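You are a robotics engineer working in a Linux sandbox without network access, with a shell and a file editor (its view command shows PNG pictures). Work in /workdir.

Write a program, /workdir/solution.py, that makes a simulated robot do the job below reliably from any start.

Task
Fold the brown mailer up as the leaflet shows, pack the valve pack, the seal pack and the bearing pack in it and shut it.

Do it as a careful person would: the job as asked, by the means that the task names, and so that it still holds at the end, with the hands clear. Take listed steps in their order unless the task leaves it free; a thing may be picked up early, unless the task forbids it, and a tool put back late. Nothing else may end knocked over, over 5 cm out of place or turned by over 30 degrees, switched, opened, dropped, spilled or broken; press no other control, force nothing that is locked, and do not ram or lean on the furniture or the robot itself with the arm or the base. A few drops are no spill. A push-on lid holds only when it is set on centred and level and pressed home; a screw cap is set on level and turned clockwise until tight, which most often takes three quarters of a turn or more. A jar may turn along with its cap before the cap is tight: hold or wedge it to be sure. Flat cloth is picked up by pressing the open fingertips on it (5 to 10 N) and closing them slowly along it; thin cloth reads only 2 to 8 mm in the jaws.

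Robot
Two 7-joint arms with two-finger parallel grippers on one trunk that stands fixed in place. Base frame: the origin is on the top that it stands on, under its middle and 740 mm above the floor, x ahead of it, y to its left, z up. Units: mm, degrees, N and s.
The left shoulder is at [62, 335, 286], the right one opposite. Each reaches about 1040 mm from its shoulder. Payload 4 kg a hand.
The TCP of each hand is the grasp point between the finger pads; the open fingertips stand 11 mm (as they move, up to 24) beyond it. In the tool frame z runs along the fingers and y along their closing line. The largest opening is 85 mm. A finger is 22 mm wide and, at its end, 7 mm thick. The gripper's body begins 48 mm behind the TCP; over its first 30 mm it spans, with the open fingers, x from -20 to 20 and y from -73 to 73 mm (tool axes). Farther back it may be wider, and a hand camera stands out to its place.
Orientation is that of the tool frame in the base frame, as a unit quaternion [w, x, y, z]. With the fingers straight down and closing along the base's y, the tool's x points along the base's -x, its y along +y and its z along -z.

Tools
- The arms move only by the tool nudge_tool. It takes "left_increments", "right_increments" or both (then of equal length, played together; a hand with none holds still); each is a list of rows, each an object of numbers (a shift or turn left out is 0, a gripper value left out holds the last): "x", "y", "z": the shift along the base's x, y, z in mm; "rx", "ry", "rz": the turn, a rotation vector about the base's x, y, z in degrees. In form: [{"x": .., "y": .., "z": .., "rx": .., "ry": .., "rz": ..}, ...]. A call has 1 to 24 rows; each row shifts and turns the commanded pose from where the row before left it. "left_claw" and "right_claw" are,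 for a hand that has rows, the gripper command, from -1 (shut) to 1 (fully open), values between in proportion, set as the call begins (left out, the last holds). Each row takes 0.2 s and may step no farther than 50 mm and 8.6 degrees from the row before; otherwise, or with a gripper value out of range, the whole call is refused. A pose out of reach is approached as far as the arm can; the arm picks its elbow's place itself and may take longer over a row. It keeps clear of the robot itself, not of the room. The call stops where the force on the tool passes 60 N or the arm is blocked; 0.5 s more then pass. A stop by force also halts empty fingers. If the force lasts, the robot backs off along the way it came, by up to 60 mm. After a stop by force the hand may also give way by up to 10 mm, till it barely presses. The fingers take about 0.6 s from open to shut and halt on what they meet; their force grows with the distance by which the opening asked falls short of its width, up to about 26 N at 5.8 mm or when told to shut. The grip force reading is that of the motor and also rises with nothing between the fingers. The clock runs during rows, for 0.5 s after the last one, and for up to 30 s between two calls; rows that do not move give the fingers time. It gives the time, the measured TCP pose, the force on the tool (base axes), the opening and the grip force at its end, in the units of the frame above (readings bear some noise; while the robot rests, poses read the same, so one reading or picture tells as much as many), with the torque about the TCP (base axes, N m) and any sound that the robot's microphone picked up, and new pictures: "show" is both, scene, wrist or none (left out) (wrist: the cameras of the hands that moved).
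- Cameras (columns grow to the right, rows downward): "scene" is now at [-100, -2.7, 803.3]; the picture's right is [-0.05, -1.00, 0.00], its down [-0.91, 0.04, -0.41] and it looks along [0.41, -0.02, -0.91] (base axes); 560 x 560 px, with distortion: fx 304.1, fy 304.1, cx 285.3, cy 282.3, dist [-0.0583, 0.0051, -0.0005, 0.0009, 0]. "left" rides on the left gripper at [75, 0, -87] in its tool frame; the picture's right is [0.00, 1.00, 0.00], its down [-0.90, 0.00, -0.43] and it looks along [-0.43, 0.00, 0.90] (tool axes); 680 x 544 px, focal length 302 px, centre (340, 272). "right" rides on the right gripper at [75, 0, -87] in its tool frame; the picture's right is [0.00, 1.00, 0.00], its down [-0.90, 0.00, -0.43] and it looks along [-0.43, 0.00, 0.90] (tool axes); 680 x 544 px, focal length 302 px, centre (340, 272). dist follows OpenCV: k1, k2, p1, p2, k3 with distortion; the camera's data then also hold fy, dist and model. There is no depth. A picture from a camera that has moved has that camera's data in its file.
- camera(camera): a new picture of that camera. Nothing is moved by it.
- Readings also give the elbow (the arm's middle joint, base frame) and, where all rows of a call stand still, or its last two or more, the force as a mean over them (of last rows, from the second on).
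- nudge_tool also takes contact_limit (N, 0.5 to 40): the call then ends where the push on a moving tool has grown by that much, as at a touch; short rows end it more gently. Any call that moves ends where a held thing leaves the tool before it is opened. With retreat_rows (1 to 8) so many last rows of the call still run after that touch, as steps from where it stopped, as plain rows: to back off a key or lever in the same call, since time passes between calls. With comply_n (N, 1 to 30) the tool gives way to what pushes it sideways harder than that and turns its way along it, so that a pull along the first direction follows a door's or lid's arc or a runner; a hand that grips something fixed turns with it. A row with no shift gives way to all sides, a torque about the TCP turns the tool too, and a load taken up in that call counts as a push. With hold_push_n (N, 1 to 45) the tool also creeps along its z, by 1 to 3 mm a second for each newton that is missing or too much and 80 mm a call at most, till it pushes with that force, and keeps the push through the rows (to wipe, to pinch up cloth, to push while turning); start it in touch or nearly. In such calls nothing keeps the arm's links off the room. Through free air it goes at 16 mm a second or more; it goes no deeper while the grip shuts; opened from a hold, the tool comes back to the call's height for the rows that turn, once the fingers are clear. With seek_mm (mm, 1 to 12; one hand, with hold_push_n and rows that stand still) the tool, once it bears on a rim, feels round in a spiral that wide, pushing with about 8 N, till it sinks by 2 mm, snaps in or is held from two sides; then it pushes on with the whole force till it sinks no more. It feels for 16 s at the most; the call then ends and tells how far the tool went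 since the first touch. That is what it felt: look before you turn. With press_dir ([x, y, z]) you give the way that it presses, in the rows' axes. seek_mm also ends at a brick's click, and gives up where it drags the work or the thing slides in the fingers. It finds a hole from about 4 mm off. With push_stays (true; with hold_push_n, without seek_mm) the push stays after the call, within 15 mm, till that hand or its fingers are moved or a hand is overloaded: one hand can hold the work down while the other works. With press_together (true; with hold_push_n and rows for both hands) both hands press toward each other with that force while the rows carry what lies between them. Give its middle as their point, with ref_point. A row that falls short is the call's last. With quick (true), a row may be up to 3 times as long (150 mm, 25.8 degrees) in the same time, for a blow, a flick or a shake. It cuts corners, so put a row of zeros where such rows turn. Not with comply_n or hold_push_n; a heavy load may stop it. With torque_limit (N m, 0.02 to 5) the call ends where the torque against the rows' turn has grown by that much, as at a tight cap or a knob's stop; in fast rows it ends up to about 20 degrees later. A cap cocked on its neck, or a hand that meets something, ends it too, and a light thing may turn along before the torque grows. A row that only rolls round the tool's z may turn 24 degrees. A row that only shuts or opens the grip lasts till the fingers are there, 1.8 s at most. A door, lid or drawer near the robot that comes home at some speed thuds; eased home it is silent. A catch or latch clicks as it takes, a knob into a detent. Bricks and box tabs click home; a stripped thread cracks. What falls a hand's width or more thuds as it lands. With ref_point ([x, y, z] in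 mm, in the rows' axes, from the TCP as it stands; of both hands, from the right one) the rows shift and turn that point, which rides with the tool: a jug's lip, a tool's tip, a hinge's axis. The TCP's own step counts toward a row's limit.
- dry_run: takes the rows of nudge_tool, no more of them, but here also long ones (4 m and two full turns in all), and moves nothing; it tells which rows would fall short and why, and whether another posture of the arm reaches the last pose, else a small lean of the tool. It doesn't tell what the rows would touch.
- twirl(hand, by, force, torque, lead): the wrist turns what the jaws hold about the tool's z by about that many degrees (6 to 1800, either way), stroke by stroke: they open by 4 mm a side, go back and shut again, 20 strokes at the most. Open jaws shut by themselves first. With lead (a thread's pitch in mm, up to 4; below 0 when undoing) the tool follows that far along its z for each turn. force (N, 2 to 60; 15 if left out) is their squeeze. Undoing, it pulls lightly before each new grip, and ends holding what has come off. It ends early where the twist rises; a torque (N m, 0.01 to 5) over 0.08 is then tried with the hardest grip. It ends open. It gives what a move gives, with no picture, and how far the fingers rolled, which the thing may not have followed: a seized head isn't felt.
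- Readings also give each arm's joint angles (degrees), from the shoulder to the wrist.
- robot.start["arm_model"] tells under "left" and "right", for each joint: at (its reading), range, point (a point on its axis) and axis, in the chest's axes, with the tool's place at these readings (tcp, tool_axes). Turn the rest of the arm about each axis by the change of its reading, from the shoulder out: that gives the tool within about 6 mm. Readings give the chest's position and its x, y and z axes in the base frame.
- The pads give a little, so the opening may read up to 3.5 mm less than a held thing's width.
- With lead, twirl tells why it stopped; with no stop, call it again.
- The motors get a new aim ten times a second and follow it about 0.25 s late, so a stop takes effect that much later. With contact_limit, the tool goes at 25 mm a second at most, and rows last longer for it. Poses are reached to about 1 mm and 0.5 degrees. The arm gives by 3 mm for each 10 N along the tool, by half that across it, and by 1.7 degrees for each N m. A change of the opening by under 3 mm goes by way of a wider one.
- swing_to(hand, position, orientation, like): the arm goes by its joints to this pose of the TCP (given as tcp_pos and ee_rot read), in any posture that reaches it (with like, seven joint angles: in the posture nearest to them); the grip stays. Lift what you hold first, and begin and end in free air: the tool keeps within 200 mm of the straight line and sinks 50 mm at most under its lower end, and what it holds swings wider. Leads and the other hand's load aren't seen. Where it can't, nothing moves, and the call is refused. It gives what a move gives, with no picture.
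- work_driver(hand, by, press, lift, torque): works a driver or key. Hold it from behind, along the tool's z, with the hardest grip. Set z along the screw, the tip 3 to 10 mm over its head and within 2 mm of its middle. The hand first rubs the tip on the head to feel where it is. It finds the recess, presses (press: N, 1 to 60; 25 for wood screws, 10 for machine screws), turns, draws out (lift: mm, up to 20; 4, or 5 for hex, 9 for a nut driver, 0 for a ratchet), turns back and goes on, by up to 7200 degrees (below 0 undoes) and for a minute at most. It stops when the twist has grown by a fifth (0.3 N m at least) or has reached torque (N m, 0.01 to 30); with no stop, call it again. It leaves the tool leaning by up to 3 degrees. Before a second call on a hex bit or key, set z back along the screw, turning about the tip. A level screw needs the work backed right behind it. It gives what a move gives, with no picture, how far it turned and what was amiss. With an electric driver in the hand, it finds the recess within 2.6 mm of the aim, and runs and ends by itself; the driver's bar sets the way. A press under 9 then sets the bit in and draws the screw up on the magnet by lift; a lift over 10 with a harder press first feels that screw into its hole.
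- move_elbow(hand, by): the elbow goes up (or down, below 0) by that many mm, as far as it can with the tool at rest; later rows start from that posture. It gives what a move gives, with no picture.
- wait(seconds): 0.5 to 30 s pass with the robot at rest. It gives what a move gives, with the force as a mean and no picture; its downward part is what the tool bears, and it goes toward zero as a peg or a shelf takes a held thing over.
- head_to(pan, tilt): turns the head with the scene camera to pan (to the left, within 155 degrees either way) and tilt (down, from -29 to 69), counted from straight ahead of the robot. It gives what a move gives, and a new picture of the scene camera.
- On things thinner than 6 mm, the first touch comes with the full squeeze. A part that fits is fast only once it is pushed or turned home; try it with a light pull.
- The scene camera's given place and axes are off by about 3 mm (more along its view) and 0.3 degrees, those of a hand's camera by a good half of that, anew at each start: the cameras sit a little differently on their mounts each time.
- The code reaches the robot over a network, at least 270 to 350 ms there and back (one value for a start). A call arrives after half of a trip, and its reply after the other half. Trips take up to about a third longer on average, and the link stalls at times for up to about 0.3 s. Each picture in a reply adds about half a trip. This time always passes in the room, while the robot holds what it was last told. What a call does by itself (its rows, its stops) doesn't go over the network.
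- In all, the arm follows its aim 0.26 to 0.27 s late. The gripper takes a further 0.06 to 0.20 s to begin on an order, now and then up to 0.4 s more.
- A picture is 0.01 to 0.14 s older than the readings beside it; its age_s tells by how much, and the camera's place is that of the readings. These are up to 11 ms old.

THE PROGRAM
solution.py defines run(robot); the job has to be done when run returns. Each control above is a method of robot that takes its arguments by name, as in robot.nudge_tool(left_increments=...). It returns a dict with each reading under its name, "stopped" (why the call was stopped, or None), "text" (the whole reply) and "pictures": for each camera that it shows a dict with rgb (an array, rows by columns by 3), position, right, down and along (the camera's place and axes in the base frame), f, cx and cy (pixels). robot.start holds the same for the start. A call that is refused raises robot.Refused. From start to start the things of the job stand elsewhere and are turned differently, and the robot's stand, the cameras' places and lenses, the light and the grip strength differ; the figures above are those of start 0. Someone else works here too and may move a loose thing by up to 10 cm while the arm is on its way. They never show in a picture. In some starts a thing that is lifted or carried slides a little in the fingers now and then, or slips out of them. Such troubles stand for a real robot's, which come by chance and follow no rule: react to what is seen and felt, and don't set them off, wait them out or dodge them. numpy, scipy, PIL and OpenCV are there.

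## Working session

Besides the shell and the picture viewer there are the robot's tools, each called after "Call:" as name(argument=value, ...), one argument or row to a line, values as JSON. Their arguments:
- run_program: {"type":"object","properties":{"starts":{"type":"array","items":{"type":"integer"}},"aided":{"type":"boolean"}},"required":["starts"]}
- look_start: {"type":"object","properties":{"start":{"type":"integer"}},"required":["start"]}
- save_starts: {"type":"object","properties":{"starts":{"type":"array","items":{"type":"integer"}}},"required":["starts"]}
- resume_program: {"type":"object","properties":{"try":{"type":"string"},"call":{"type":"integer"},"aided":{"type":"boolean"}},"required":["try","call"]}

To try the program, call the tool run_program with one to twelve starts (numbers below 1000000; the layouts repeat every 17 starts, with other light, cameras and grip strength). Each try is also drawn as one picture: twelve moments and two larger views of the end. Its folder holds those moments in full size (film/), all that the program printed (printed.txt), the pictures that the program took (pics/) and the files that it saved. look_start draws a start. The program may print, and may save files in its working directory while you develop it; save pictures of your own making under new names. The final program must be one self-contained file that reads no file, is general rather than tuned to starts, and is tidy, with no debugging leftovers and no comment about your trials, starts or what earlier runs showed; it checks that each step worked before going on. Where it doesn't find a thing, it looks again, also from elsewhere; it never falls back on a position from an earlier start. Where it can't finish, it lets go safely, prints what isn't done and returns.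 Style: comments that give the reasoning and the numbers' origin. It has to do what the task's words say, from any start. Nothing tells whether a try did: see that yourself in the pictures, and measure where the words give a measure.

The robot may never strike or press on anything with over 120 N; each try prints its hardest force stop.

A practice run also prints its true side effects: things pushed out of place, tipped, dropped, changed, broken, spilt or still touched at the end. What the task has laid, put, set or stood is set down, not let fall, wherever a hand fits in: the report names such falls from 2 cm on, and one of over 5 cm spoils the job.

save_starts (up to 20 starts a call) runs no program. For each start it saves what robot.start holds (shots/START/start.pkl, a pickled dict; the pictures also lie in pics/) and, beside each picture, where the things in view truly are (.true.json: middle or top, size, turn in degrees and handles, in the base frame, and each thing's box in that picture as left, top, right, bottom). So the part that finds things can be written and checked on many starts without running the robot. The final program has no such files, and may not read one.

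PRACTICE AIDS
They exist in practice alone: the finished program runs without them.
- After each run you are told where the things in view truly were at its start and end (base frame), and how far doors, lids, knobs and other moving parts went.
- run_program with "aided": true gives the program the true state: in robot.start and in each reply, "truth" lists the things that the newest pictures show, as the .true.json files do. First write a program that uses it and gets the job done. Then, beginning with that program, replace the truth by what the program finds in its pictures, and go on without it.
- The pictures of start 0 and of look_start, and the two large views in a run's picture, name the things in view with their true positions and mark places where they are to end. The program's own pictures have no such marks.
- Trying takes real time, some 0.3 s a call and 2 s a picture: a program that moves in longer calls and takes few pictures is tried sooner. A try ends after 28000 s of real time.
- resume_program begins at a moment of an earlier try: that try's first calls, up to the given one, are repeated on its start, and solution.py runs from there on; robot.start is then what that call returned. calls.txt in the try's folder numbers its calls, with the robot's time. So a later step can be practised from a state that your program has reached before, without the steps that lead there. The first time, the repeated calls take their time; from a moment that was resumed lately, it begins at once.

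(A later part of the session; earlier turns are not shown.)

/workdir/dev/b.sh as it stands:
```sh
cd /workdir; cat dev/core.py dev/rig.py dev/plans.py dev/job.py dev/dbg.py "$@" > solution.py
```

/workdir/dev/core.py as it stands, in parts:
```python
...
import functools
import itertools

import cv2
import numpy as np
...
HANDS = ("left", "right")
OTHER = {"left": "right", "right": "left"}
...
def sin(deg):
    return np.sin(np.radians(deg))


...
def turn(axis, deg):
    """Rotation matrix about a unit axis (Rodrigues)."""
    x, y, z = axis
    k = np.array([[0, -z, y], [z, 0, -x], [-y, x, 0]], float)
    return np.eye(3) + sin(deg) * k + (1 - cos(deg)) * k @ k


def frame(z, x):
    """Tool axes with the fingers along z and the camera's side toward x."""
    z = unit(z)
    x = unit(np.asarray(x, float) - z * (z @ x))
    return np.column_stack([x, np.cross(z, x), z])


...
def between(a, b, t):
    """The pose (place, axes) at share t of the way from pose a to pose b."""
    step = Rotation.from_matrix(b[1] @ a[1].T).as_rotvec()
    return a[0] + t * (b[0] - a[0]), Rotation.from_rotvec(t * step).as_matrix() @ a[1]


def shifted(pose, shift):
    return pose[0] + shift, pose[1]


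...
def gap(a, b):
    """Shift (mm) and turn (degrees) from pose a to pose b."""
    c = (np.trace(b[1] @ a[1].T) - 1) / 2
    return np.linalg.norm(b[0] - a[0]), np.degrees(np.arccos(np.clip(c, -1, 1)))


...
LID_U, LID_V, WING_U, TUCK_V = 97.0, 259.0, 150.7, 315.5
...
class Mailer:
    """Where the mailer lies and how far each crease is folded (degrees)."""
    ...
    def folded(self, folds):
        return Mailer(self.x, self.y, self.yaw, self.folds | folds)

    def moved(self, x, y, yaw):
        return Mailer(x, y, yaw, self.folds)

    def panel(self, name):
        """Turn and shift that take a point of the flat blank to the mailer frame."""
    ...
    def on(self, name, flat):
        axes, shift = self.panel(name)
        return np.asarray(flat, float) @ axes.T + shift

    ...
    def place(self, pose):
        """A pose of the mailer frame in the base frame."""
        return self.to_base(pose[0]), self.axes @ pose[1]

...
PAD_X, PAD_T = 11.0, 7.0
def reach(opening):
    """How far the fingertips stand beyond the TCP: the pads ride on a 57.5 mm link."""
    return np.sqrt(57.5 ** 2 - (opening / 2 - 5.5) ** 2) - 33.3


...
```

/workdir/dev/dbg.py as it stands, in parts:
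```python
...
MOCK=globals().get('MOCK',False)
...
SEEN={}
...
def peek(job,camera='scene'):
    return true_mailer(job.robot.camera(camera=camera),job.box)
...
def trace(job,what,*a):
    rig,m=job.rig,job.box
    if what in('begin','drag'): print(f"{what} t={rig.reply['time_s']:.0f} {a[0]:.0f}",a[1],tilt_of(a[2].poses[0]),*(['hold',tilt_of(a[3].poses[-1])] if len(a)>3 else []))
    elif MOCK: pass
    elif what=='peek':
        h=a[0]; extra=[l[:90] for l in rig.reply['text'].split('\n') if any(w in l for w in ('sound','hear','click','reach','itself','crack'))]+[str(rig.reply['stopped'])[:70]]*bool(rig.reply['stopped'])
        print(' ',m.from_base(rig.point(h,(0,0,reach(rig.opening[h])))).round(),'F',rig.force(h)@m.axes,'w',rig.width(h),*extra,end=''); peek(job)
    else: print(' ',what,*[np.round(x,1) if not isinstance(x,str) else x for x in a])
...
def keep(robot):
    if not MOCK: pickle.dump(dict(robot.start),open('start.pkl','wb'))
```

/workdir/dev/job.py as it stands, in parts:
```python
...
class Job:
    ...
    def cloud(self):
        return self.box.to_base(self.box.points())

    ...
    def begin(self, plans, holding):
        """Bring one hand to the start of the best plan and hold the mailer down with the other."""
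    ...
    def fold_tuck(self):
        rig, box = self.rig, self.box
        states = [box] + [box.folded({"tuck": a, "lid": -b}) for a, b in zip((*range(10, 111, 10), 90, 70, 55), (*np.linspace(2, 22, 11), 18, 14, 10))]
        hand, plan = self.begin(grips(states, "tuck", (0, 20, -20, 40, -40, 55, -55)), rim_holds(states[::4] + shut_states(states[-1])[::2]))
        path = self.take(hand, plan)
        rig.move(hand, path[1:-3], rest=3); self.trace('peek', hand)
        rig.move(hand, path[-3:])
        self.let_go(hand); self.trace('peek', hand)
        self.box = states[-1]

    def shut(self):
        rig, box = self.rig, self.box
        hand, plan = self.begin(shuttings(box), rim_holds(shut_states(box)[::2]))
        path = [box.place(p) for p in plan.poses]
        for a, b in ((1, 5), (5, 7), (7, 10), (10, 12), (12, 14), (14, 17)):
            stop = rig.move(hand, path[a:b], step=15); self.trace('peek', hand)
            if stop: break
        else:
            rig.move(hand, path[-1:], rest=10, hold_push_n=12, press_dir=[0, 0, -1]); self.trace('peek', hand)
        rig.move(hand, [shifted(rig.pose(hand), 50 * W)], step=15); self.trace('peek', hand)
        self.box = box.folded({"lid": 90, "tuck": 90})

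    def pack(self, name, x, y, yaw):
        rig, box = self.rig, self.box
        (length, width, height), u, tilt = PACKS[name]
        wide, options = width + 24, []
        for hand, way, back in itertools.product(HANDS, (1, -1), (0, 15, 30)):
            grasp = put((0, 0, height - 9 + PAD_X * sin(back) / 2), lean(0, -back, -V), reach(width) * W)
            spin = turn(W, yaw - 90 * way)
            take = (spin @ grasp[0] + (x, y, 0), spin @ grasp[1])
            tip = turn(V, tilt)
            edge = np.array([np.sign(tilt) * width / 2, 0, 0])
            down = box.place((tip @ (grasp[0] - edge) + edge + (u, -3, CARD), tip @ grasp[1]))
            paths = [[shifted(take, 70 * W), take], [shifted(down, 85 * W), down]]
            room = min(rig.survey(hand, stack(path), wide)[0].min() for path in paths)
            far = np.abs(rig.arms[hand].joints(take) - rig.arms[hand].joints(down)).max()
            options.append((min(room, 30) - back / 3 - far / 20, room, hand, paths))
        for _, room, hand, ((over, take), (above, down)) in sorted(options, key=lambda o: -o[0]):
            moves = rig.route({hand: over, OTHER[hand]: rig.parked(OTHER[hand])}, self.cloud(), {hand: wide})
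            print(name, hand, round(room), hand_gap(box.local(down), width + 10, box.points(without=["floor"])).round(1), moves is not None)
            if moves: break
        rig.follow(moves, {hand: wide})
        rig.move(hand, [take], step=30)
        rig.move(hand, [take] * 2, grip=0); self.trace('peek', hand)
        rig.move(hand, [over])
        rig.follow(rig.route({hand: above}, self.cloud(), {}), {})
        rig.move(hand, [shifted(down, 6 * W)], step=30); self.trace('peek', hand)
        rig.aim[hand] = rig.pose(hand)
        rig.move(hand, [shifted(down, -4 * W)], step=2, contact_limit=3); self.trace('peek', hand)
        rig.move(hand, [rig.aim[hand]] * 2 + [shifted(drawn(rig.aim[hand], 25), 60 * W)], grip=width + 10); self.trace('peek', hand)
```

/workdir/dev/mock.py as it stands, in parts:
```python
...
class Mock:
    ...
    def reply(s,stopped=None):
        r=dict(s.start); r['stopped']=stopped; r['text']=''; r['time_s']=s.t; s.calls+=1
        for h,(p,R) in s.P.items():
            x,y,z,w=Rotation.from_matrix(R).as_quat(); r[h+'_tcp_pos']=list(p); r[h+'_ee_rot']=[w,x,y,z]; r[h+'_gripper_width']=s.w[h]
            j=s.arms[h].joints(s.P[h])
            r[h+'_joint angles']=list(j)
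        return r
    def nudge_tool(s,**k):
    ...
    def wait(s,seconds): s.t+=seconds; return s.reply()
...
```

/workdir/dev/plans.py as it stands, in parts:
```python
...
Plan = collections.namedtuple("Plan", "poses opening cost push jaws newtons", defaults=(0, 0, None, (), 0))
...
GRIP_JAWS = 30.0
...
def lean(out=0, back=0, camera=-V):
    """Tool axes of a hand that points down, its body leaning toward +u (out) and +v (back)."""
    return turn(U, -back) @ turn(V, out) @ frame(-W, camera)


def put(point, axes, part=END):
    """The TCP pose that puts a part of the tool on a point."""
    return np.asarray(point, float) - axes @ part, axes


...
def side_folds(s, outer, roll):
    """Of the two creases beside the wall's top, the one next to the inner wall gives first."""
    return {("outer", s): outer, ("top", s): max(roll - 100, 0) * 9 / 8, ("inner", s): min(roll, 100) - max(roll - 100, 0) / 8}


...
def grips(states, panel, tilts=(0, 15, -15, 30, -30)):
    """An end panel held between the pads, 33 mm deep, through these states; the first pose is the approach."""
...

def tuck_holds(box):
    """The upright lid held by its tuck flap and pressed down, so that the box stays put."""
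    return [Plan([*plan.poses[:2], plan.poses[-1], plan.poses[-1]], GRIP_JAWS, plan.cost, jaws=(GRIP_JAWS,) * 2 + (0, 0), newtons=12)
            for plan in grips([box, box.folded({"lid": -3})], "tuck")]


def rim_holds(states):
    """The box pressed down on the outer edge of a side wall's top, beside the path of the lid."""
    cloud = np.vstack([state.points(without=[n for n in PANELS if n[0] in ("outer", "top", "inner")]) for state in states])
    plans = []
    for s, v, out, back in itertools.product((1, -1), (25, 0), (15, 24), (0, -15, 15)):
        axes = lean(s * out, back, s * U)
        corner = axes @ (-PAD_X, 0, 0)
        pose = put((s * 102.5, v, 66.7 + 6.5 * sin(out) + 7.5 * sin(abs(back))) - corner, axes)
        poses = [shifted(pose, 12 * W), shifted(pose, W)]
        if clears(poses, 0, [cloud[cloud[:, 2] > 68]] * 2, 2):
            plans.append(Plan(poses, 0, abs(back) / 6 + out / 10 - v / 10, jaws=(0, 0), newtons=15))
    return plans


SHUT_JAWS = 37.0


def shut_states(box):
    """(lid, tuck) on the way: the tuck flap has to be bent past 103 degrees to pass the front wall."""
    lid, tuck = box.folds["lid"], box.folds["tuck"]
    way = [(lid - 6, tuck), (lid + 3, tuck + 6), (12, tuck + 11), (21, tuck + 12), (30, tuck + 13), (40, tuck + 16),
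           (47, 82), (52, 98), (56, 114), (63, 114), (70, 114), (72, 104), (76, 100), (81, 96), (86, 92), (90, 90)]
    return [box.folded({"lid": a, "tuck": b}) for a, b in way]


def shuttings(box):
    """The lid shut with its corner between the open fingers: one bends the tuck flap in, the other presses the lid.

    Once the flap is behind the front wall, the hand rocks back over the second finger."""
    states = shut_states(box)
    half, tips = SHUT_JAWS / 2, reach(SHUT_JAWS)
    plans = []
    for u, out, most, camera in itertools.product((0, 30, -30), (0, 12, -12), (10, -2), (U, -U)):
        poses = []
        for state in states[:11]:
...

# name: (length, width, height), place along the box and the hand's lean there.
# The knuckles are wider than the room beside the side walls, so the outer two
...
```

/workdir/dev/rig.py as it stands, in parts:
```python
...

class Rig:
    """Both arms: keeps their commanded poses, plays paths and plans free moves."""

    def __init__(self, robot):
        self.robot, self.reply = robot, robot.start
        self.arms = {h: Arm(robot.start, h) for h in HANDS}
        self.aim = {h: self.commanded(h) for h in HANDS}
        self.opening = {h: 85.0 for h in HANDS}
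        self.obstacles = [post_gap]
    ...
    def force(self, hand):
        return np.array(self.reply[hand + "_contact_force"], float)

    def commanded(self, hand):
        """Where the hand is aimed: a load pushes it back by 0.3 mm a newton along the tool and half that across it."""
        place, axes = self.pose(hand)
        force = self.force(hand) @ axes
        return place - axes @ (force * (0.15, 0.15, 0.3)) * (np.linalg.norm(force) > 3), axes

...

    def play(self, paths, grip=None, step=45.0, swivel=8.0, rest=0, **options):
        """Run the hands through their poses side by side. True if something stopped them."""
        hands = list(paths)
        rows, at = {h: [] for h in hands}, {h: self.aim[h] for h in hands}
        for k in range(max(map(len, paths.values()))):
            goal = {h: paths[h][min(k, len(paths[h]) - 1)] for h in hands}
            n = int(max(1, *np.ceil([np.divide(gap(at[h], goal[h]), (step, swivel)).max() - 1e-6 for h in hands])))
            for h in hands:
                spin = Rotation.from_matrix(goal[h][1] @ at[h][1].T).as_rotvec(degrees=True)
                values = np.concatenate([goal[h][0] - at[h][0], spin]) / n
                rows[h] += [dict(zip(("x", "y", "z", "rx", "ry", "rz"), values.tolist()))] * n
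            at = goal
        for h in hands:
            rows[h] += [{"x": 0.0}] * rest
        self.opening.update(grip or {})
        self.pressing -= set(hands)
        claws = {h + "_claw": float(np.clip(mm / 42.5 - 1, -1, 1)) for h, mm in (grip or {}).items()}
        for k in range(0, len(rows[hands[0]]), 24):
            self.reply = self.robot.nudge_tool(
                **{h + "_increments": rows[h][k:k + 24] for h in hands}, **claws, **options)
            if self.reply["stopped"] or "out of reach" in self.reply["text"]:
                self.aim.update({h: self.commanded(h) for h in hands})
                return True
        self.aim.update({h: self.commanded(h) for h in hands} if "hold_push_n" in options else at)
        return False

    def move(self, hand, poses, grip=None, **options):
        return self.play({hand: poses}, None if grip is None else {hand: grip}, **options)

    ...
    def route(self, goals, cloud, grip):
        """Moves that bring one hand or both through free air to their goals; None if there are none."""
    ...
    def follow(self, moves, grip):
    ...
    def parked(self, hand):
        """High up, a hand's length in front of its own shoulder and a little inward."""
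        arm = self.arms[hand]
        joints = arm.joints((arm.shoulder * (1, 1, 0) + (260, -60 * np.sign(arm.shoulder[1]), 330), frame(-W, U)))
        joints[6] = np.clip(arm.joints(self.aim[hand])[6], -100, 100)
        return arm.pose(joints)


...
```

Call:
resume_program(
  try="030_start12",
  call=137,
  aided=true,
)

```text
start 12: the program ran to its end; ended at 503 s after 134 calls; force stops 0; side effects: none; picture: runs/042_start12/film.png
truly, at the start (base frame, mm): brown mailer middle [265.0, -62.0, 2.0], turned 105.0 degrees; valve pack middle [279.0, -392.0, 10.0], turned 102.0 degrees; brown mailer inside top [262.0, -63.0, 3.0], turned 105.0 degrees; seal pack middle [171.0, -310.0, 9.0], turned 112.0 degrees; bearing pack middle [71.0, 183.0, 9.0], turned 96.0 degrees; brown mailer left inner wall middle [320.0, -264.0, 2.0], turned to 0.0 degrees (shut 90.0, open 0.0); brown mailer front wall middle [360.0, -36.0, 2.0], turned to 0.0 degrees (shut 90.0, open 0.0); brown mailer left front ear middle [394.0, -167.0, 2.0], turned to -0.0 degrees (shut 90.0, open 0.0); brown mailer left wall top middle [311.0, -231.0, 2.0], turned to 0.0 degrees (shut 90.0, open 0.0); brown mailer left outer wall middle [302.0, -197.0, 2.0], turned to 0.0 degrees (shut 90.0, open 0.0); brown mailer right front ear middle [324.0, 93.0, 2.0], turned to -0.0 degrees (shut 90.0, open 0.0); brown mailer left back ear middle [207.0, -217.0, 2.0], turned to 0.0 degrees (shut 90.0, open 0.0)
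truly, at the end (base frame, mm): brown mailer middle [313.0, -1.0, 2.0], turned 86.0 degrees; valve pack middle [312.0, -58.0, 13.0], turned 175.0 degrees; brown mailer inside top [309.0, -1.0, 3.0], turned 86.0 degrees; seal pack middle [171.0, -310.0, 9.0], turned 112.0 degrees; bearing pack middle [315.0, -1.0, 12.0], turned 177.0 degrees; brown mailer right lid wing middle [317.0, 97.0, 96.0], turned to 87.5 degrees (shut 90.0, open 0.0); brown mailer left lid wing middle [305.0, -99.0, 96.0], turned to 87.6 degrees (shut 90.0, open 0.0); brown mailer right wall top middle [320.0, 104.0, 64.0], turned to 92.3 degrees (shut 90.0, open 0.0); brown mailer left wall top middle [306.0, -106.0, 65.0], turned to 82.5 degrees (shut 90.0, open 0.0); brown mailer tuck flap middle [365.0, -4.0, 152.0], turned to 57.2 degrees (shut 90.0, open 0.0); brown mailer right outer wall middle [320.0, 107.0, 33.0], turned to 89.6 degrees (shut 90.0, open 0.0); brown mailer left outer wall middle [306.0, -109.0, 33.0], turned to 89.6 degrees (shut 90.0, open 0.0); brown mailer left front ear middle [345.0, -108.0, 34.0], turned to 89.6 degrees (shut 90.0, open 0.0); brown mailer left inner wall middle [307.0, -102.0, 34.0], turned to 96.8 degrees (shut 90.0, open 0.0); brown mailer right inner wall middle [320.0, 100.0, 33.0], turned to 87.0 degrees (shut 90.0, open 0.0); brown mailer right back ear middle [284.0, 106.0, 31.0], turned to 89.6 degrees (shut 90.0, open 0.0)
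truly, parts that move: brown mailer left inner wall turns from 90 (shut) to 0 (open) degrees: 0 at the start, 0 to 138 on the way, 96.8 at the end; brown mailer front wall turns from 90 (shut) to 0 (open) degrees: 0 at the start, 0 to 92 on the way, 85.5 at the end; brown mailer left front ear turns from 90 (shut) to 0 (open) degrees: -0 at the start, -0 to 89.6 on the way, 89.6 at the end; brown mailer left wall top turns from 90 (shut) to 0 (open) degrees: 0 at the start, 0 to 84.5 on the way, 82.5 at the end; brown mailer left outer wall turns from 90 (shut) to 0 (open) degrees: 0 at the start, 0 to 90.5 on the way, 89.6 at the end; brown mailer right front ear turns from 90 (shut) to 0 (open) degrees: -0 at the start, -0 to 90.1 on the way, 89.5 at the end; brown mailer left back ear turns from 90 (shut) to 0 (open) degrees: 0 at the start, 0 to 0 on the way, 0 at the end; brown mailer right inner wall turns from 90 (shut) to 0 (open) degrees: 54.7 at the start, 54.6 to 139 on the way, 87 at the end
40.0 stopped in row 5 (right hand): the force on the tool changed by as muc   T 
  [-45. -11. 105.] F [ 0.4 -0.1 -0.4] w 50.0   T 
   T 
bearing pack right 12 25.0 True
  [174. 267.   9.] F [0.6 0.1 1.1] w 34.7   T 
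  [-1. -2. 16.] F [ 0.4 -0.2 -0.8] w 34.7   T bx=333 by=-2 bz=17
  [-0. -3. 12.] F [0.1 0.7 0.6] w 34.7 stopped in row 5 (right hand): the force on the tool changed by as muc   T bx=334 by=-1 bz=12
  [-0. -9. 98.] F [-0.4  0.3  0.2] w 45.0   T by=-2
   T 
   T 
MARK 332.0 -1.0 88.0 395.2
begin t=395 27 left lean(15,-12,+u)@[131.  89. 156.] hold lean(-0,3,+u)@[  0.  75. 217.]
  [  0.  73. 216.] F [-4.5 -0.7 12.4] w 3.5   T X=324 bx=327 by=-1 lid=1 tuck=-4 w+=3
  [123.  26. 152.] F [1.8 1.7 1.3] w 0.0   T bx=326 w+=74 yaw=87
  [ 66.  30. 152.] F [-0.4 -2.4 -0.7] w 0.0   T w+=135
  [ 66.  30. 152.] F [ 0.9 -0.8  0.2] w 0.0   T Y=0
  [126.  29. 151.] F [ 0.9 -0.9  0.3] w 0.0   T X=322 Y=2 bx=324 by=2 front=91 lid=2 w+=73 yaw=89
   T 
begin t=428 26 right lean(-15,-12,+u)@[-131.   93.  155.] hold lean(0,3,+u)@[ -0.  75. 217.]
  [  0.  73. 218.] F [ 2.7  0.8 13.3] w 2.7   T X=320 bx=322 bz=14 lid=1 tilt=2 tuck=-3
  [-124.   29.  152.] F [-1.9  1.5 -0.2] w 0.0   T X=319 Y=3 bx=321 by=3 bz=12 lid=0 o-=90 tilt=0 w-=72 yaw=90
  [-65.  31. 152.] F [ 0.  -1.2 -0.7] w 0.0   T by=2 bz=13 tilt=1 w-=139
  [-66.  32. 152.] F [-0.4 -1.2 -0.6] w 0.0   T Y=2 yaw=89
  [-128.   33.  153.] F [-0.7  0.4  0.2] w 0.0   T w-=83
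   T 
begin t=458 20 right lean(-20,-0,+u)@[-17.  66. 264.] hold lean(25,-14,+u)@[113.  26.  68.]
  [111.  26.  64.] F [ 1.2  1.2 15.1] w 0.0   T bz=12 lid=5 tilt=0 tuck=-1 w+=75
  [ -1.  66. 218.] F [-0.5 -0.2  0.5] w 3.1   T lid=1
  [ -1.  90. 188.] F [-1.4 -1.3  2.8] w 2.8   T X=318 Y=1 back=85 bx=320 by=1 lid=-14 tuck=107
  [-16.  41. 240.] F [ 0.1  0.4 -0.8] w 30.0   T lid=-2 tuck=53
   T 
begin t=476 33 right lean(-12,10,+u)@[-30. 116. 230.] hold lean(25,-14,+u)@[113.  26.  68.]
  [-30.   5. 188.] F [0.3 2.1 2. ] w 37.0   T back=91 lid=19 tuck=68 w+=78
  [-30. -31. 159.] F [-0.7  1.2  1.2] w 37.0   T lid=39 tuck=70 w+=87 w-=87
  [-30. -37. 114.] F [-0.6 -4.8  4.3] w 38.6   T X=315 Y=0 bx=317 by=0 lid=58 w+=88 w-=88 yaw=88
  [-30. -42.  97.] F [-2.5 -0.  25.3] w 43.3   T lid=64
  [-30. -49.  90.] F [-0.4 -2.3  1.3] w 37.4 stopped in row 5 (right hand): the held thing left the tool; the comma   T X=313 bx=315 by=-1 front=86 lid=74 tuck=65 yaw=87
  [-31. -47. 139.] F [0.5 0.1 0.2] w 37.0   T lid=51 tuck=59
   T 
   T Y=-1 lid=43 tuck=57 yaw=86
```

```bash
cd /workdir; head -32 runs/042_start12/printed.txt | cut -c1-200; awk '$2>388 && $2<400' runs/042_start12/calls.txt | tr '\n' ';'; awk '$2>456' runs/042_start12/calls.txt | tr '\n' ';' | sed 's/nudge_tool/n/g;s/camera/c/g'
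```

```text
begin t=271 26 left lean(45,-8,-v)@[209.  -8.  77.] hold lean(-0,-0,-u)@[-89.   0.  47.]
  [-88.  -2.  50.] F [-0.4 -0.4 11.3] w 39.9   T X=337 back=90 bx=71 by=183 bz=9 front=92 i+=55 i-=55 lid=1 o+=43 o-=48 sx=171 sy=-310 sz=9 vx=279 vy=-392 vz=10 yaw=90
  [-88.  -2.  50.] F [-0.4 -0.4 11.3] w 39.9   T 
  [105.  15.  19.] F [-1.2  1.  10.3] w 9.3   T X=335 Y=1 be+=90 fe+=90 i+=122 o+=90 t+=58
  [105.  14.  16.] F [ 4.   4.9 43. ] w 9.3   T i+=112 t+=68
  [105.  13.  13.] F [ 4.7  6.8 44.9] w 9.3   T i+=109 t+=71
  [105.  12.  10.] F [ 4.4  5.3 44.2] w 10.1 heard: click, click   T i+=87 t+=94
   T o+=90 t+=93
begin t=307 22 right lean(-45,-8,-v)@[-209.   -8.   77.] hold lean(-0,-0,+u)@[ 70. -10.   4.]
  [ 69. -11.   2.] F [ 5.1  6.1 39.6] w 0.0   T X=332 Y=-1 yaw=88
  [ 69. -11.   2.] F [ 5.1  6.1 39.6] w 0.0   T 
  [-107.   12.   17.] F [-5.7  1.   9. ] w 10.4   T i-=123 t-=56
  [-107.   12.   15.] F [-11.2   3.8  44.1] w 10.4   T i-=108 t-=72
  [-107.   10.   12.] F [-3.2 -0.7  4. ] w 10.4 heard: click, click stopped in row 5 (right hand): the held thing left the tool; the comma   T i-=96 t-=84
   T lid=4 t-=83
valve pack right 35 14.1 True
  [-392.   40.   10.] F [ 0.2 -0.5 -0.6] w 40.0   T vx=278
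  [-54.  -4.  26.] F [-0.6 -0.  -1.2] w 40.0   T 
  [-53.  -3.  19.] F [ 0.1  0.1 -0.2] w 40.0 stopped in row 5 (right hand): the force on the tool changed by as muc   T 
  [-45. -11. 105.] F [ 0.4 -0.1 -0.4] w 50.0   T 
   T 
bearing pack right 12 25.0 True
  [174. 267.   9.] F [0.6 0.1 1.1] w 34.7   T 
  [-1. -2. 16.] F [ 0.4 -0.2 -0.8] w 34.7   T bx=333 by=-2 bz=17
  [-0. -3. 12.] F [0.1 0.7 0.6] w 34.7 stopped in row 5 (right hand): the force on the tool changed by as muc   T bx=334 by=-1 bz=12
  [-0. -9. 98.] F [-0.4  0.3  0.2] w 45.0   T by=-2
   T 
   T 
MARK 332.0 -1.0 88.0 395.2
begin t=395 27 left lean(15,-12,+u)@[131.  89. 156.] hold lean(-0,3,+u)@[  0.  75. 217.]
  [  0.  73. 216.] F [-4.5 -0.7 12.4] w 3.5   T X=324 bx=327 by=-1 lid=1 tuck=-4 w+=3
  [123.  26. 152.] F [1.8 1.7 1.3] w 0.0   T bx=326 w+=74 yaw=87
203 388.4 s nudge_tool;204 388.8 s camera;205 391.2 s nudge_tool;206 391.6 s camera;207 392.1 s camera;208 395.2 s nudge_tool;209 395.6 s camera;241 457.7 s n;242 461.8 s n;243 462.9 s n;244 464.8 s n;245 465.2 s c;246 466.6 s n;247 468.2 s n;248 468.5 s c;249 472.4 s n;250 472.8 s c;251 475.0 s n;252 476.5 s n;253 476.9 s c;254 477.4 s c;255 482.2 s n;256 485.1 s n;257 485.4 s c;258 487.3 s n;259 487.7 s c;260 489.8 s n;261 490.1 s c;262 492.5 s n;263 492.9 s c;264 494.8 s n;265 495.2 s c;266 497.0 s n;267 497.4 s c;268 497.9 s c;269 499.3 s n;270 501.9 s n;271 502.3 s c;
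```

View /workdir/runs/042_start12/film.png

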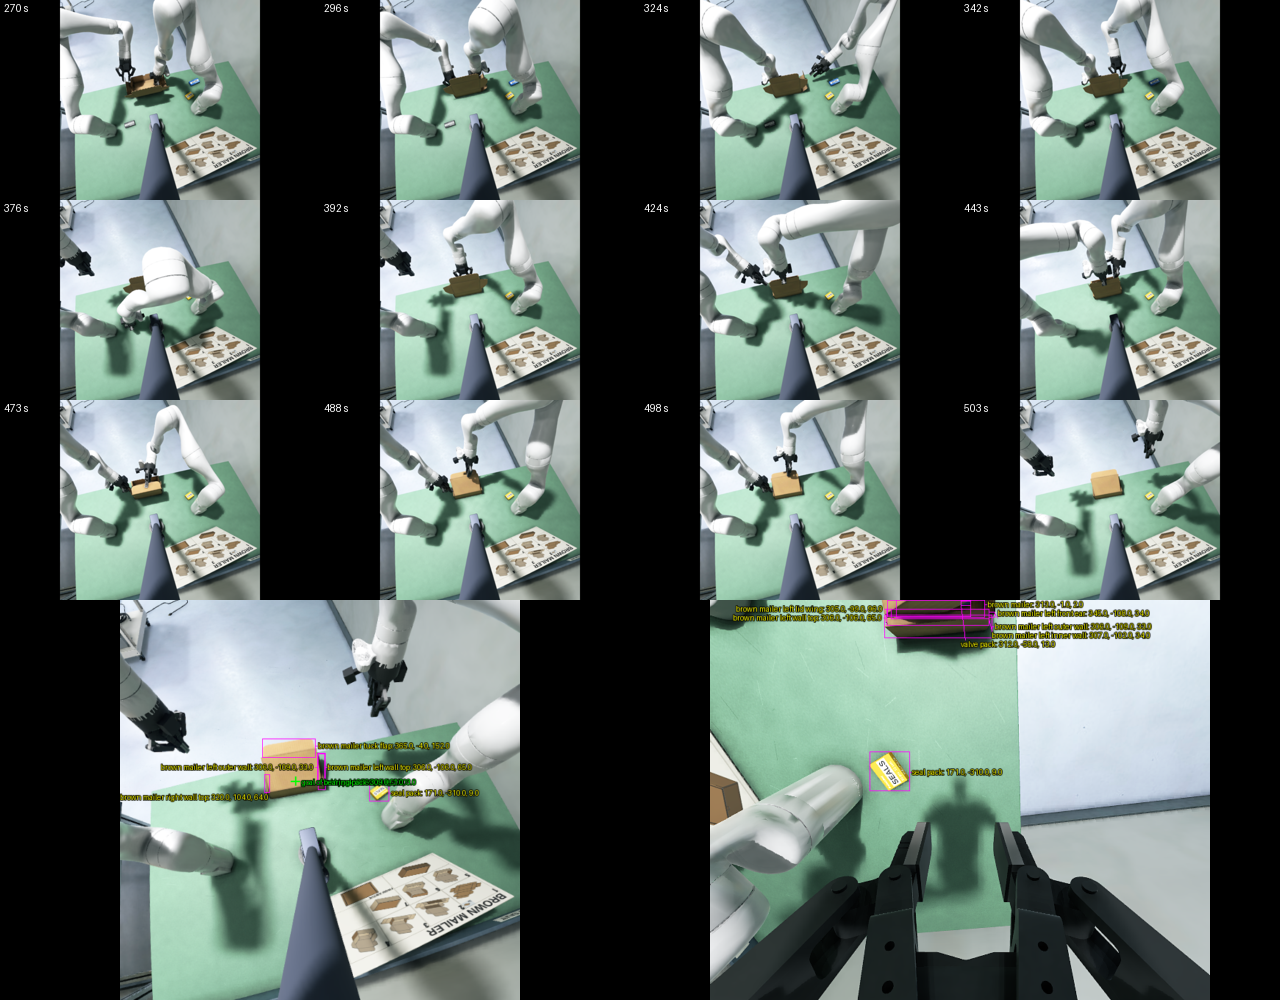

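```bash
cd /workdir
python3 - <<'E'
s=open('dev/rig.py').read()
a=s.index("    def play("); b=s.index("    def move(")
s=s[:a]+'''    def play(self, paths, grip=None, step=45.0, swivel=8.0, rest=0, **options):
        """Run the hands through their poses side by side. True if something stopped them."""
        hands = list(paths)
        rows, at = [], {h: self.aim[h] for h in hands}
        for k in range(max(map(len, paths.values()))):
            goal = {h: paths[h][min(k, len(paths[h]) - 1)] for h in hands}
            n = int(max(1, *np.ceil([np.divide(gap(at[h], goal[h]), (step, swivel)).max() - 1e-6 for h in hands])))
            rows += [{h: between(at[h], goal[h], t / n) for h in hands} for t in range(1, n + 1)]
            at = goal
        rows += rows[-1:] * rest
        self.opening.update(grip or {})
        self.pressing -= set(hands)
        claws = {h + "_claw": float(np.clip(mm / 42.5 - 1, -1, 1)) for h, mm in (grip or {}).items()}
        while rows:
            steps = {h: increments([self.aim[h]] + [row[h] for row in rows[:24]]) for h in hands}
            self.reply = self.robot.nudge_tool(**{h + "_increments": steps[h] for h in hands}, **claws, **options)
            why = self.reply["stopped"] or "out of reach" * ("out of reach" in self.reply["text"])
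            self.aim.update({h: self.commanded(h) if why or "hold_push_n" in options else rows[:24][-1][h] for h in hands})
            # Card that slips from between open fingers also counts as a held thing that is lost.
            if "left the tool" in why and not self.gripping & set(hands):
                done = int(re.search(r"row (\\d+)", why)[1])
                return bool(rows[done:]) and self.play({h: [row[h] for row in rows[done:]] for h in hands}, **options)
            if why:
                return True
            del rows[:24]
        return False

'''+s[b:]
s=s.replace('''class Rig:''','''def increments(poses):
    rows = []
    for a, b in zip(poses, poses[1:]):
        values = np.concatenate([b[0] - a[0], Rotation.from_matrix(b[1] @ a[1].T).as_rotvec(degrees=True)])
        rows.append(dict(zip(("x", "y", "z", "rx", "ry", "rz"), values.round(5).tolist())))
    return rows


class Rig:''')
open('dev/rig.py','w').write(s)
s=open('dev/core.py').read()
s=s.replace("import itertools\n","import itertools\nimport re\n"); open('dev/core.py','w').write(s)

s=open('dev/plans.py').read()
a=s.index("def tuck_holds("); b=s.index("# name: (length, width")
s=s[:a]+'''def tuck_holds(box):
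    """The upright lid held by its tuck flap and pressed down, so that the box stays put."""
    return [Plan([*plan.poses, plan.poses[-1]], GRIP_JAWS, plan.cost, jaws=(GRIP_JAWS, GRIP_JAWS, 0), newtons=12)
            for plan in grips([box], "tuck")]


RIM_W, RIM_JAWS = 66.7, 62.0


def rim_holds():
    """The box pressed down by two fingertips on the outer edge of a side wall's top, beside the lid's way."""
    plans = []
    for s, v, out in itertools.product((1, -1), (14, -10), (13, 20)):
        pose = put((s * 102, v, RIM_W + 7 * sin(out)), lean(s * out, 0, s * U), (-PAD_X, 0, reach(RIM_JAWS)))
        plans.append(Plan([shifted(pose, 14 * W), shifted(pose, W)], RIM_JAWS, out / 2 - v / 10, jaws=(RIM_JAWS,) * 2, newtons=22))
    return plans


SHUT_JAWS, TUCK_TOUCH = 42.0, 37.0


def shuttings(box, bend):
    """The lid shut with its corner between the open fingers: one bends the tuck flap in, the other presses the lid.

    The flap has to be past 103 degrees to get behind the front wall; the arm's
    give costs some 12 more. Then the hand rocks back over the second finger."""
    lid, tuck = box.folds["lid"], box.folds["tuck"]
    way = [(lid - 8, tuck), *zip(np.linspace(lid + 3, max(lid + 6, 40), 5), np.linspace(tuck + 6, tuck + 16, 5)),
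           (46, 85), (50, 104), (54, bend), (62, bend), (70, bend)]
    half, tips = SHUT_JAWS / 2, reach(SHUT_JAWS)
    plans = []
    for u, out, most, camera in itertools.product((0, 30, -30), (0, 12, -12), (10, -2), (U, -U)):
        poses = []
        for lid, tuck in way:
            state = box.folded({"lid": lid, "tuck": tuck})
            back = 90 - lid - np.degrees(np.arcsin(TUCK_TOUCH * sin(tuck) / SHUT_JAWS))
            axes = turn(U, -min(back, most)) @ lean(out, 0, camera)
            side = np.sign(axes[1, 1])
            ends = np.array([(x, -side * (half + y), tips) for x in (-PAD_X, PAD_X) for y in (0, PAD_T)])
            normal = state.panel("tuck")[0][:, 2]
            depth = ends @ axes.T @ normal
            point = state.on("tuck", (u, LID_V + TUCK_TOUCH, 0)) - (depth.max() - depth[::2].mean()) * normal
            poses.append(put(point, axes, ends[::2].mean(0)))
        for lid, from_corner, back in ((72, 36, -14), (76, 26, 4), (81, 24, 8), (86, 24, 6), (90, 24, 3)):
            point = box.folded({"lid": lid}).on("lid", (u, LID_V - from_corner, -PAD_X * sin(abs(out))))
            poses.append(put(point, turn(U, -back) @ lean(out, 0, camera), (0, side * half, tips)))
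        cost = abs(u) / 20 + abs(out) / 3 + (10 - most) / 6
        plans.append(Plan([shifted(poses[0], 15 * W + 10 * V), *poses], SHUT_JAWS, cost))
    return plans


'''+s[b:]
open('dev/plans.py','w').write(s)
s=open('dev/job.py').read()
s=s.replace("rim_holds(states[::4] + shut_states(states[-1])[::2])","rim_holds()")
a=s.index("    def shut("); b=s.index("    def pack(")
s=s[:a]+'''    def shut(self, bend):
        rig, box = self.rig, self.box
        hand, plan = self.begin(shuttings(box, bend), rim_holds())
        path = [box.place(p) for p in plan.poses]
        rig.move(hand, path[1:7], step=15); self.trace('peek', hand)
        rig.move(hand, path[7:10], step=15); self.trace('peek', hand); self.trace('side', hand)
        if rig.move(hand, path[10:12], contact_limit=8) and not MOCK:
            self.trace('peek', hand)
            rig.move(hand, path[9:5:-1] + [shifted(path[5], 50 * W)], step=15)
            return False
        self.trace('peek', hand); self.trace('side', hand)
        rig.move(hand, path[12:14], step=15); self.trace('peek', hand)
        rig.move(hand, path[14:], step=15); self.trace('peek', hand)
        rig.move(hand, path[-1:], rest=10, hold_push_n=12, press_dir=[0, 0, -1]); self.trace('peek', hand); self.trace('side', hand)
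        rig.move(hand, [shifted(rig.pose(hand), 50 * W)], step=10); self.trace('peek', hand)
        self.box = box.folded({"lid": 90, "tuck": 90})
        return True

'''+s[b:]
open('dev/job.py','w').write(s)
s=open('dev/dbg.py').read()
s=s.replace("    elif what=='peek':","    elif what=='side': print('  side',end=''); peek(job,a[0]); print('  other',job.rig.force(OTHER[a[0]]),end=''); peek(job,OTHER[a[0]])\n    elif what=='peek':")
open('dev/dbg.py','w').write(s)
E
cat > dev/e2.py <<'E'
def run(robot):
    F={'front':90,'back':90,'lid':-6,'tuck':53}
    for s in (1,-1): F|={('front ear',s):90,('back ear',s):90,('wing',s):80}|side_folds(s,90,180)
    keep(robot); j=Job(robot); j.box=Mailer(318,1,89,F)
    def see():
        b=peek(j); j.box=j.box.moved(b.x,b.y,b.yaw)
        if not MOCK: j.box=j.box.folded({'lid':SEEN.get('lid',-6),'tuck':SEEN.get('tuck',53)})
    j.rig.opening={'left':0,'right':30}
    j.rig.pressing.add('left'); j.hold=Plan([put((0,0,0),frame(-W,U))])
    for bend in (124,134):
        if j.shut(bend): break
        see()
    see()
    j.rig.follow(j.rig.route({h:j.rig.parked(h) for h in HANDS},j.cloud(),{}),{}); see()
    j.rig.reply=robot.wait(seconds=10); see()
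E
sh dev/b.sh dev/e2.py; FROM=dev/s030.pkl python3 dev/mock.py 12 2>&1 | grep -v '^ '
```

```text
begin t=271 20 left lean(-0,-2,+u)@[  0. 111. 237.] hold lean(-13,-0,-u)@[-111.   14.   61.]
start 12 sim 40 calls 17 pics 3 cpu 2.9
```

Call:
resume_program(
  try="042_start12",
  call=254,
  aided=true,
)

```text
start 12: the program ran to its end; ended at 530 s after 31 calls; force stops 0; side effects: none; picture: runs/043_start12/film.png
truly, at the start (base frame, mm): brown mailer middle [265.0, -62.0, 2.0], turned 105.0 degrees; valve pack middle [279.0, -392.0, 10.0], turned 102.0 degrees; brown mailer inside top [262.0, -63.0, 3.0], turned 105.0 degrees; seal pack middle [171.0, -310.0, 9.0], turned 112.0 degrees; bearing pack middle [71.0, 183.0, 9.0], turned 96.0 degrees; brown mailer left inner wall middle [320.0, -264.0, 2.0], turned to 0.0 degrees (shut 90.0, open 0.0); brown mailer front wall middle [360.0, -36.0, 2.0], turned to 0.0 degrees (shut 90.0, open 0.0); brown mailer left front ear middle [394.0, -167.0, 2.0], turned to -0.0 degrees (shut 90.0, open 0.0); brown mailer left wall top middle [311.0, -231.0, 2.0], turned to 0.0 degrees (shut 90.0, open 0.0); brown mailer left outer wall middle [302.0, -197.0, 2.0], turned to 0.0 degrees (shut 90.0, open 0.0); brown mailer right front ear middle [324.0, 93.0, 2.0], turned to -0.0 degrees (shut 90.0, open 0.0); brown mailer left back ear middle [207.0, -217.0, 2.0], turned to 0.0 degrees (shut 90.0, open 0.0)
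truly, at the end (base frame, mm): brown mailer middle [307.0, 0.0, 2.0], turned 94.0 degrees; valve pack middle [315.0, -56.0, 13.0], turned -177.0 degrees; seal pack middle [171.0, -310.0, 9.0], turned 112.0 degrees; bearing pack middle [309.0, 0.0, 12.0], turned -175.0 degrees; brown mailer left lid wing middle [284.0, -102.0, 126.0], turned to 82.5 degrees (shut 90.0, open 0.0); brown mailer right lid wing middle [268.0, 100.0, 126.0], turned to 76.4 degrees (shut 90.0, open 0.0); brown mailer tuck flap middle [291.0, -1.0, 198.0], turned to 68.3 degrees (shut 90.0, open 0.0); brown mailer left wall top middle [315.0, -105.0, 65.0], turned to 82.8 degrees (shut 90.0, open 0.0); brown mailer right wall top middle [299.0, 105.0, 64.0], turned to 93.8 degrees (shut 90.0, open 0.0); brown mailer left outer wall middle [315.0, -108.0, 33.0], turned to 89.6 degrees (shut 90.0, open 0.0); brown mailer right outer wall middle [299.0, 109.0, 33.0], turned to 89.6 degrees (shut 90.0, open 0.0); brown mailer left inner wall middle [315.0, -101.0, 34.0], turned to 96.5 degrees (shut 90.0, open 0.0); brown mailer lid middle [253.0, -4.0, 129.0], turned to 8.9 degrees (shut 90.0, open 0.0); brown mailer left back ear middle [279.0, -107.0, 31.0], turned to 89.6 degrees (shut 90.0, open 0.0); brown mailer left front ear middle [351.0, -102.0, 31.0], turned to 89.6 degrees (shut 90.0, open 0.0); brown mailer front wall middle [373.0, 5.0, 33.0], turned to 91.0 degrees (shut 90.0, open 0.0)
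truly, parts that move: brown mailer left inner wall turns from 90 (shut) to 0 (open) degrees: 0 at the start, 0 to 138 on the way, 96.5 at the end; brown mailer front wall turns from 90 (shut) to 0 (open) degrees: 0 at the start, 0 to 92 on the way, 91 at the end; brown mailer left front ear turns from 90 (shut) to 0 (open) degrees: -0 at the start, -0 to 89.6 on the way, 89.6 at the end; brown mailer left wall top turns from 90 (shut) to 0 (open) degrees: 0 at the start, 0 to 84.5 on the way, 82.8 at the end; brown mailer left outer wall turns from 90 (shut) to 0 (open) degrees: 0 at the start, 0 to 90.5 on the way, 89.6 at the end; brown mailer right front ear turns from 90 (shut) to 0 (open) degrees: -0 at the start, -0 to 90.1 on the way, 89.6 at the end; brown mailer left back ear turns from 90 (shut) to 0 (open) degrees: 0 at the start, 0 to 89.6 on the way, 89.6 at the end; brown mailer right inner wall turns from 90 (shut) to 0 (open) degrees: 54.7 at the start, 54.6 to 139 on the way, 85.5 at the end
begin t=477 18 right lean(-0,10,+u)@[-30. 110. 232.] hold lean(20,-0,+u)@[110.  14.  61.]
  [111.  11.  62.] F [-1.1  0.1 22.5] w 65.5   T X=307 back=85 be+=90 bx=309 bz=12 fe+=90 front=91 i+=87 lid=-2 o+=90 sx=171 sy=-310 sz=9 t+=92 t-=83 tuck=53 w+=77 w-=82 yaw=94
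  [-32. -33. 157.] F [ 1.1 -1.1  4.5] w 43.5   T back=91 i+=86 lid=24 t+=95 tuck=99
  [-32. -22. 108.] F [-1.2 -1.9  2.6] w 41.6   T i-=96 lid=5 tuck=123
  side   T vx=315 vy=-56 vz=13
  other [ 0.6 -0.5 21.7]   T fe-=90
  [-32. -29.  81.] F [-0.5  1.6  0. ] w 42.2   T lid=9 o-=90
  side   T 
  other [ 0.4 -0.9 21.9]   T 
  [-31. -55.  92.] F [-0.1  0.4 -0.7] w 42.2   T tuck=68
  [-31. -61.  67.] F [-0.   0.9  0.5] w 42.2   T 
  [-31. -60.  24.] F [-0.3  3.3 13. ] w 43.1   T be-=90
  side   T 
  other [ 0.8  0.1 22.3]   T 
  [-32. -59.  73.] F [-0.8  0.4  0.4] w 42.0   T 
   T 
   T t+=94
   T
```

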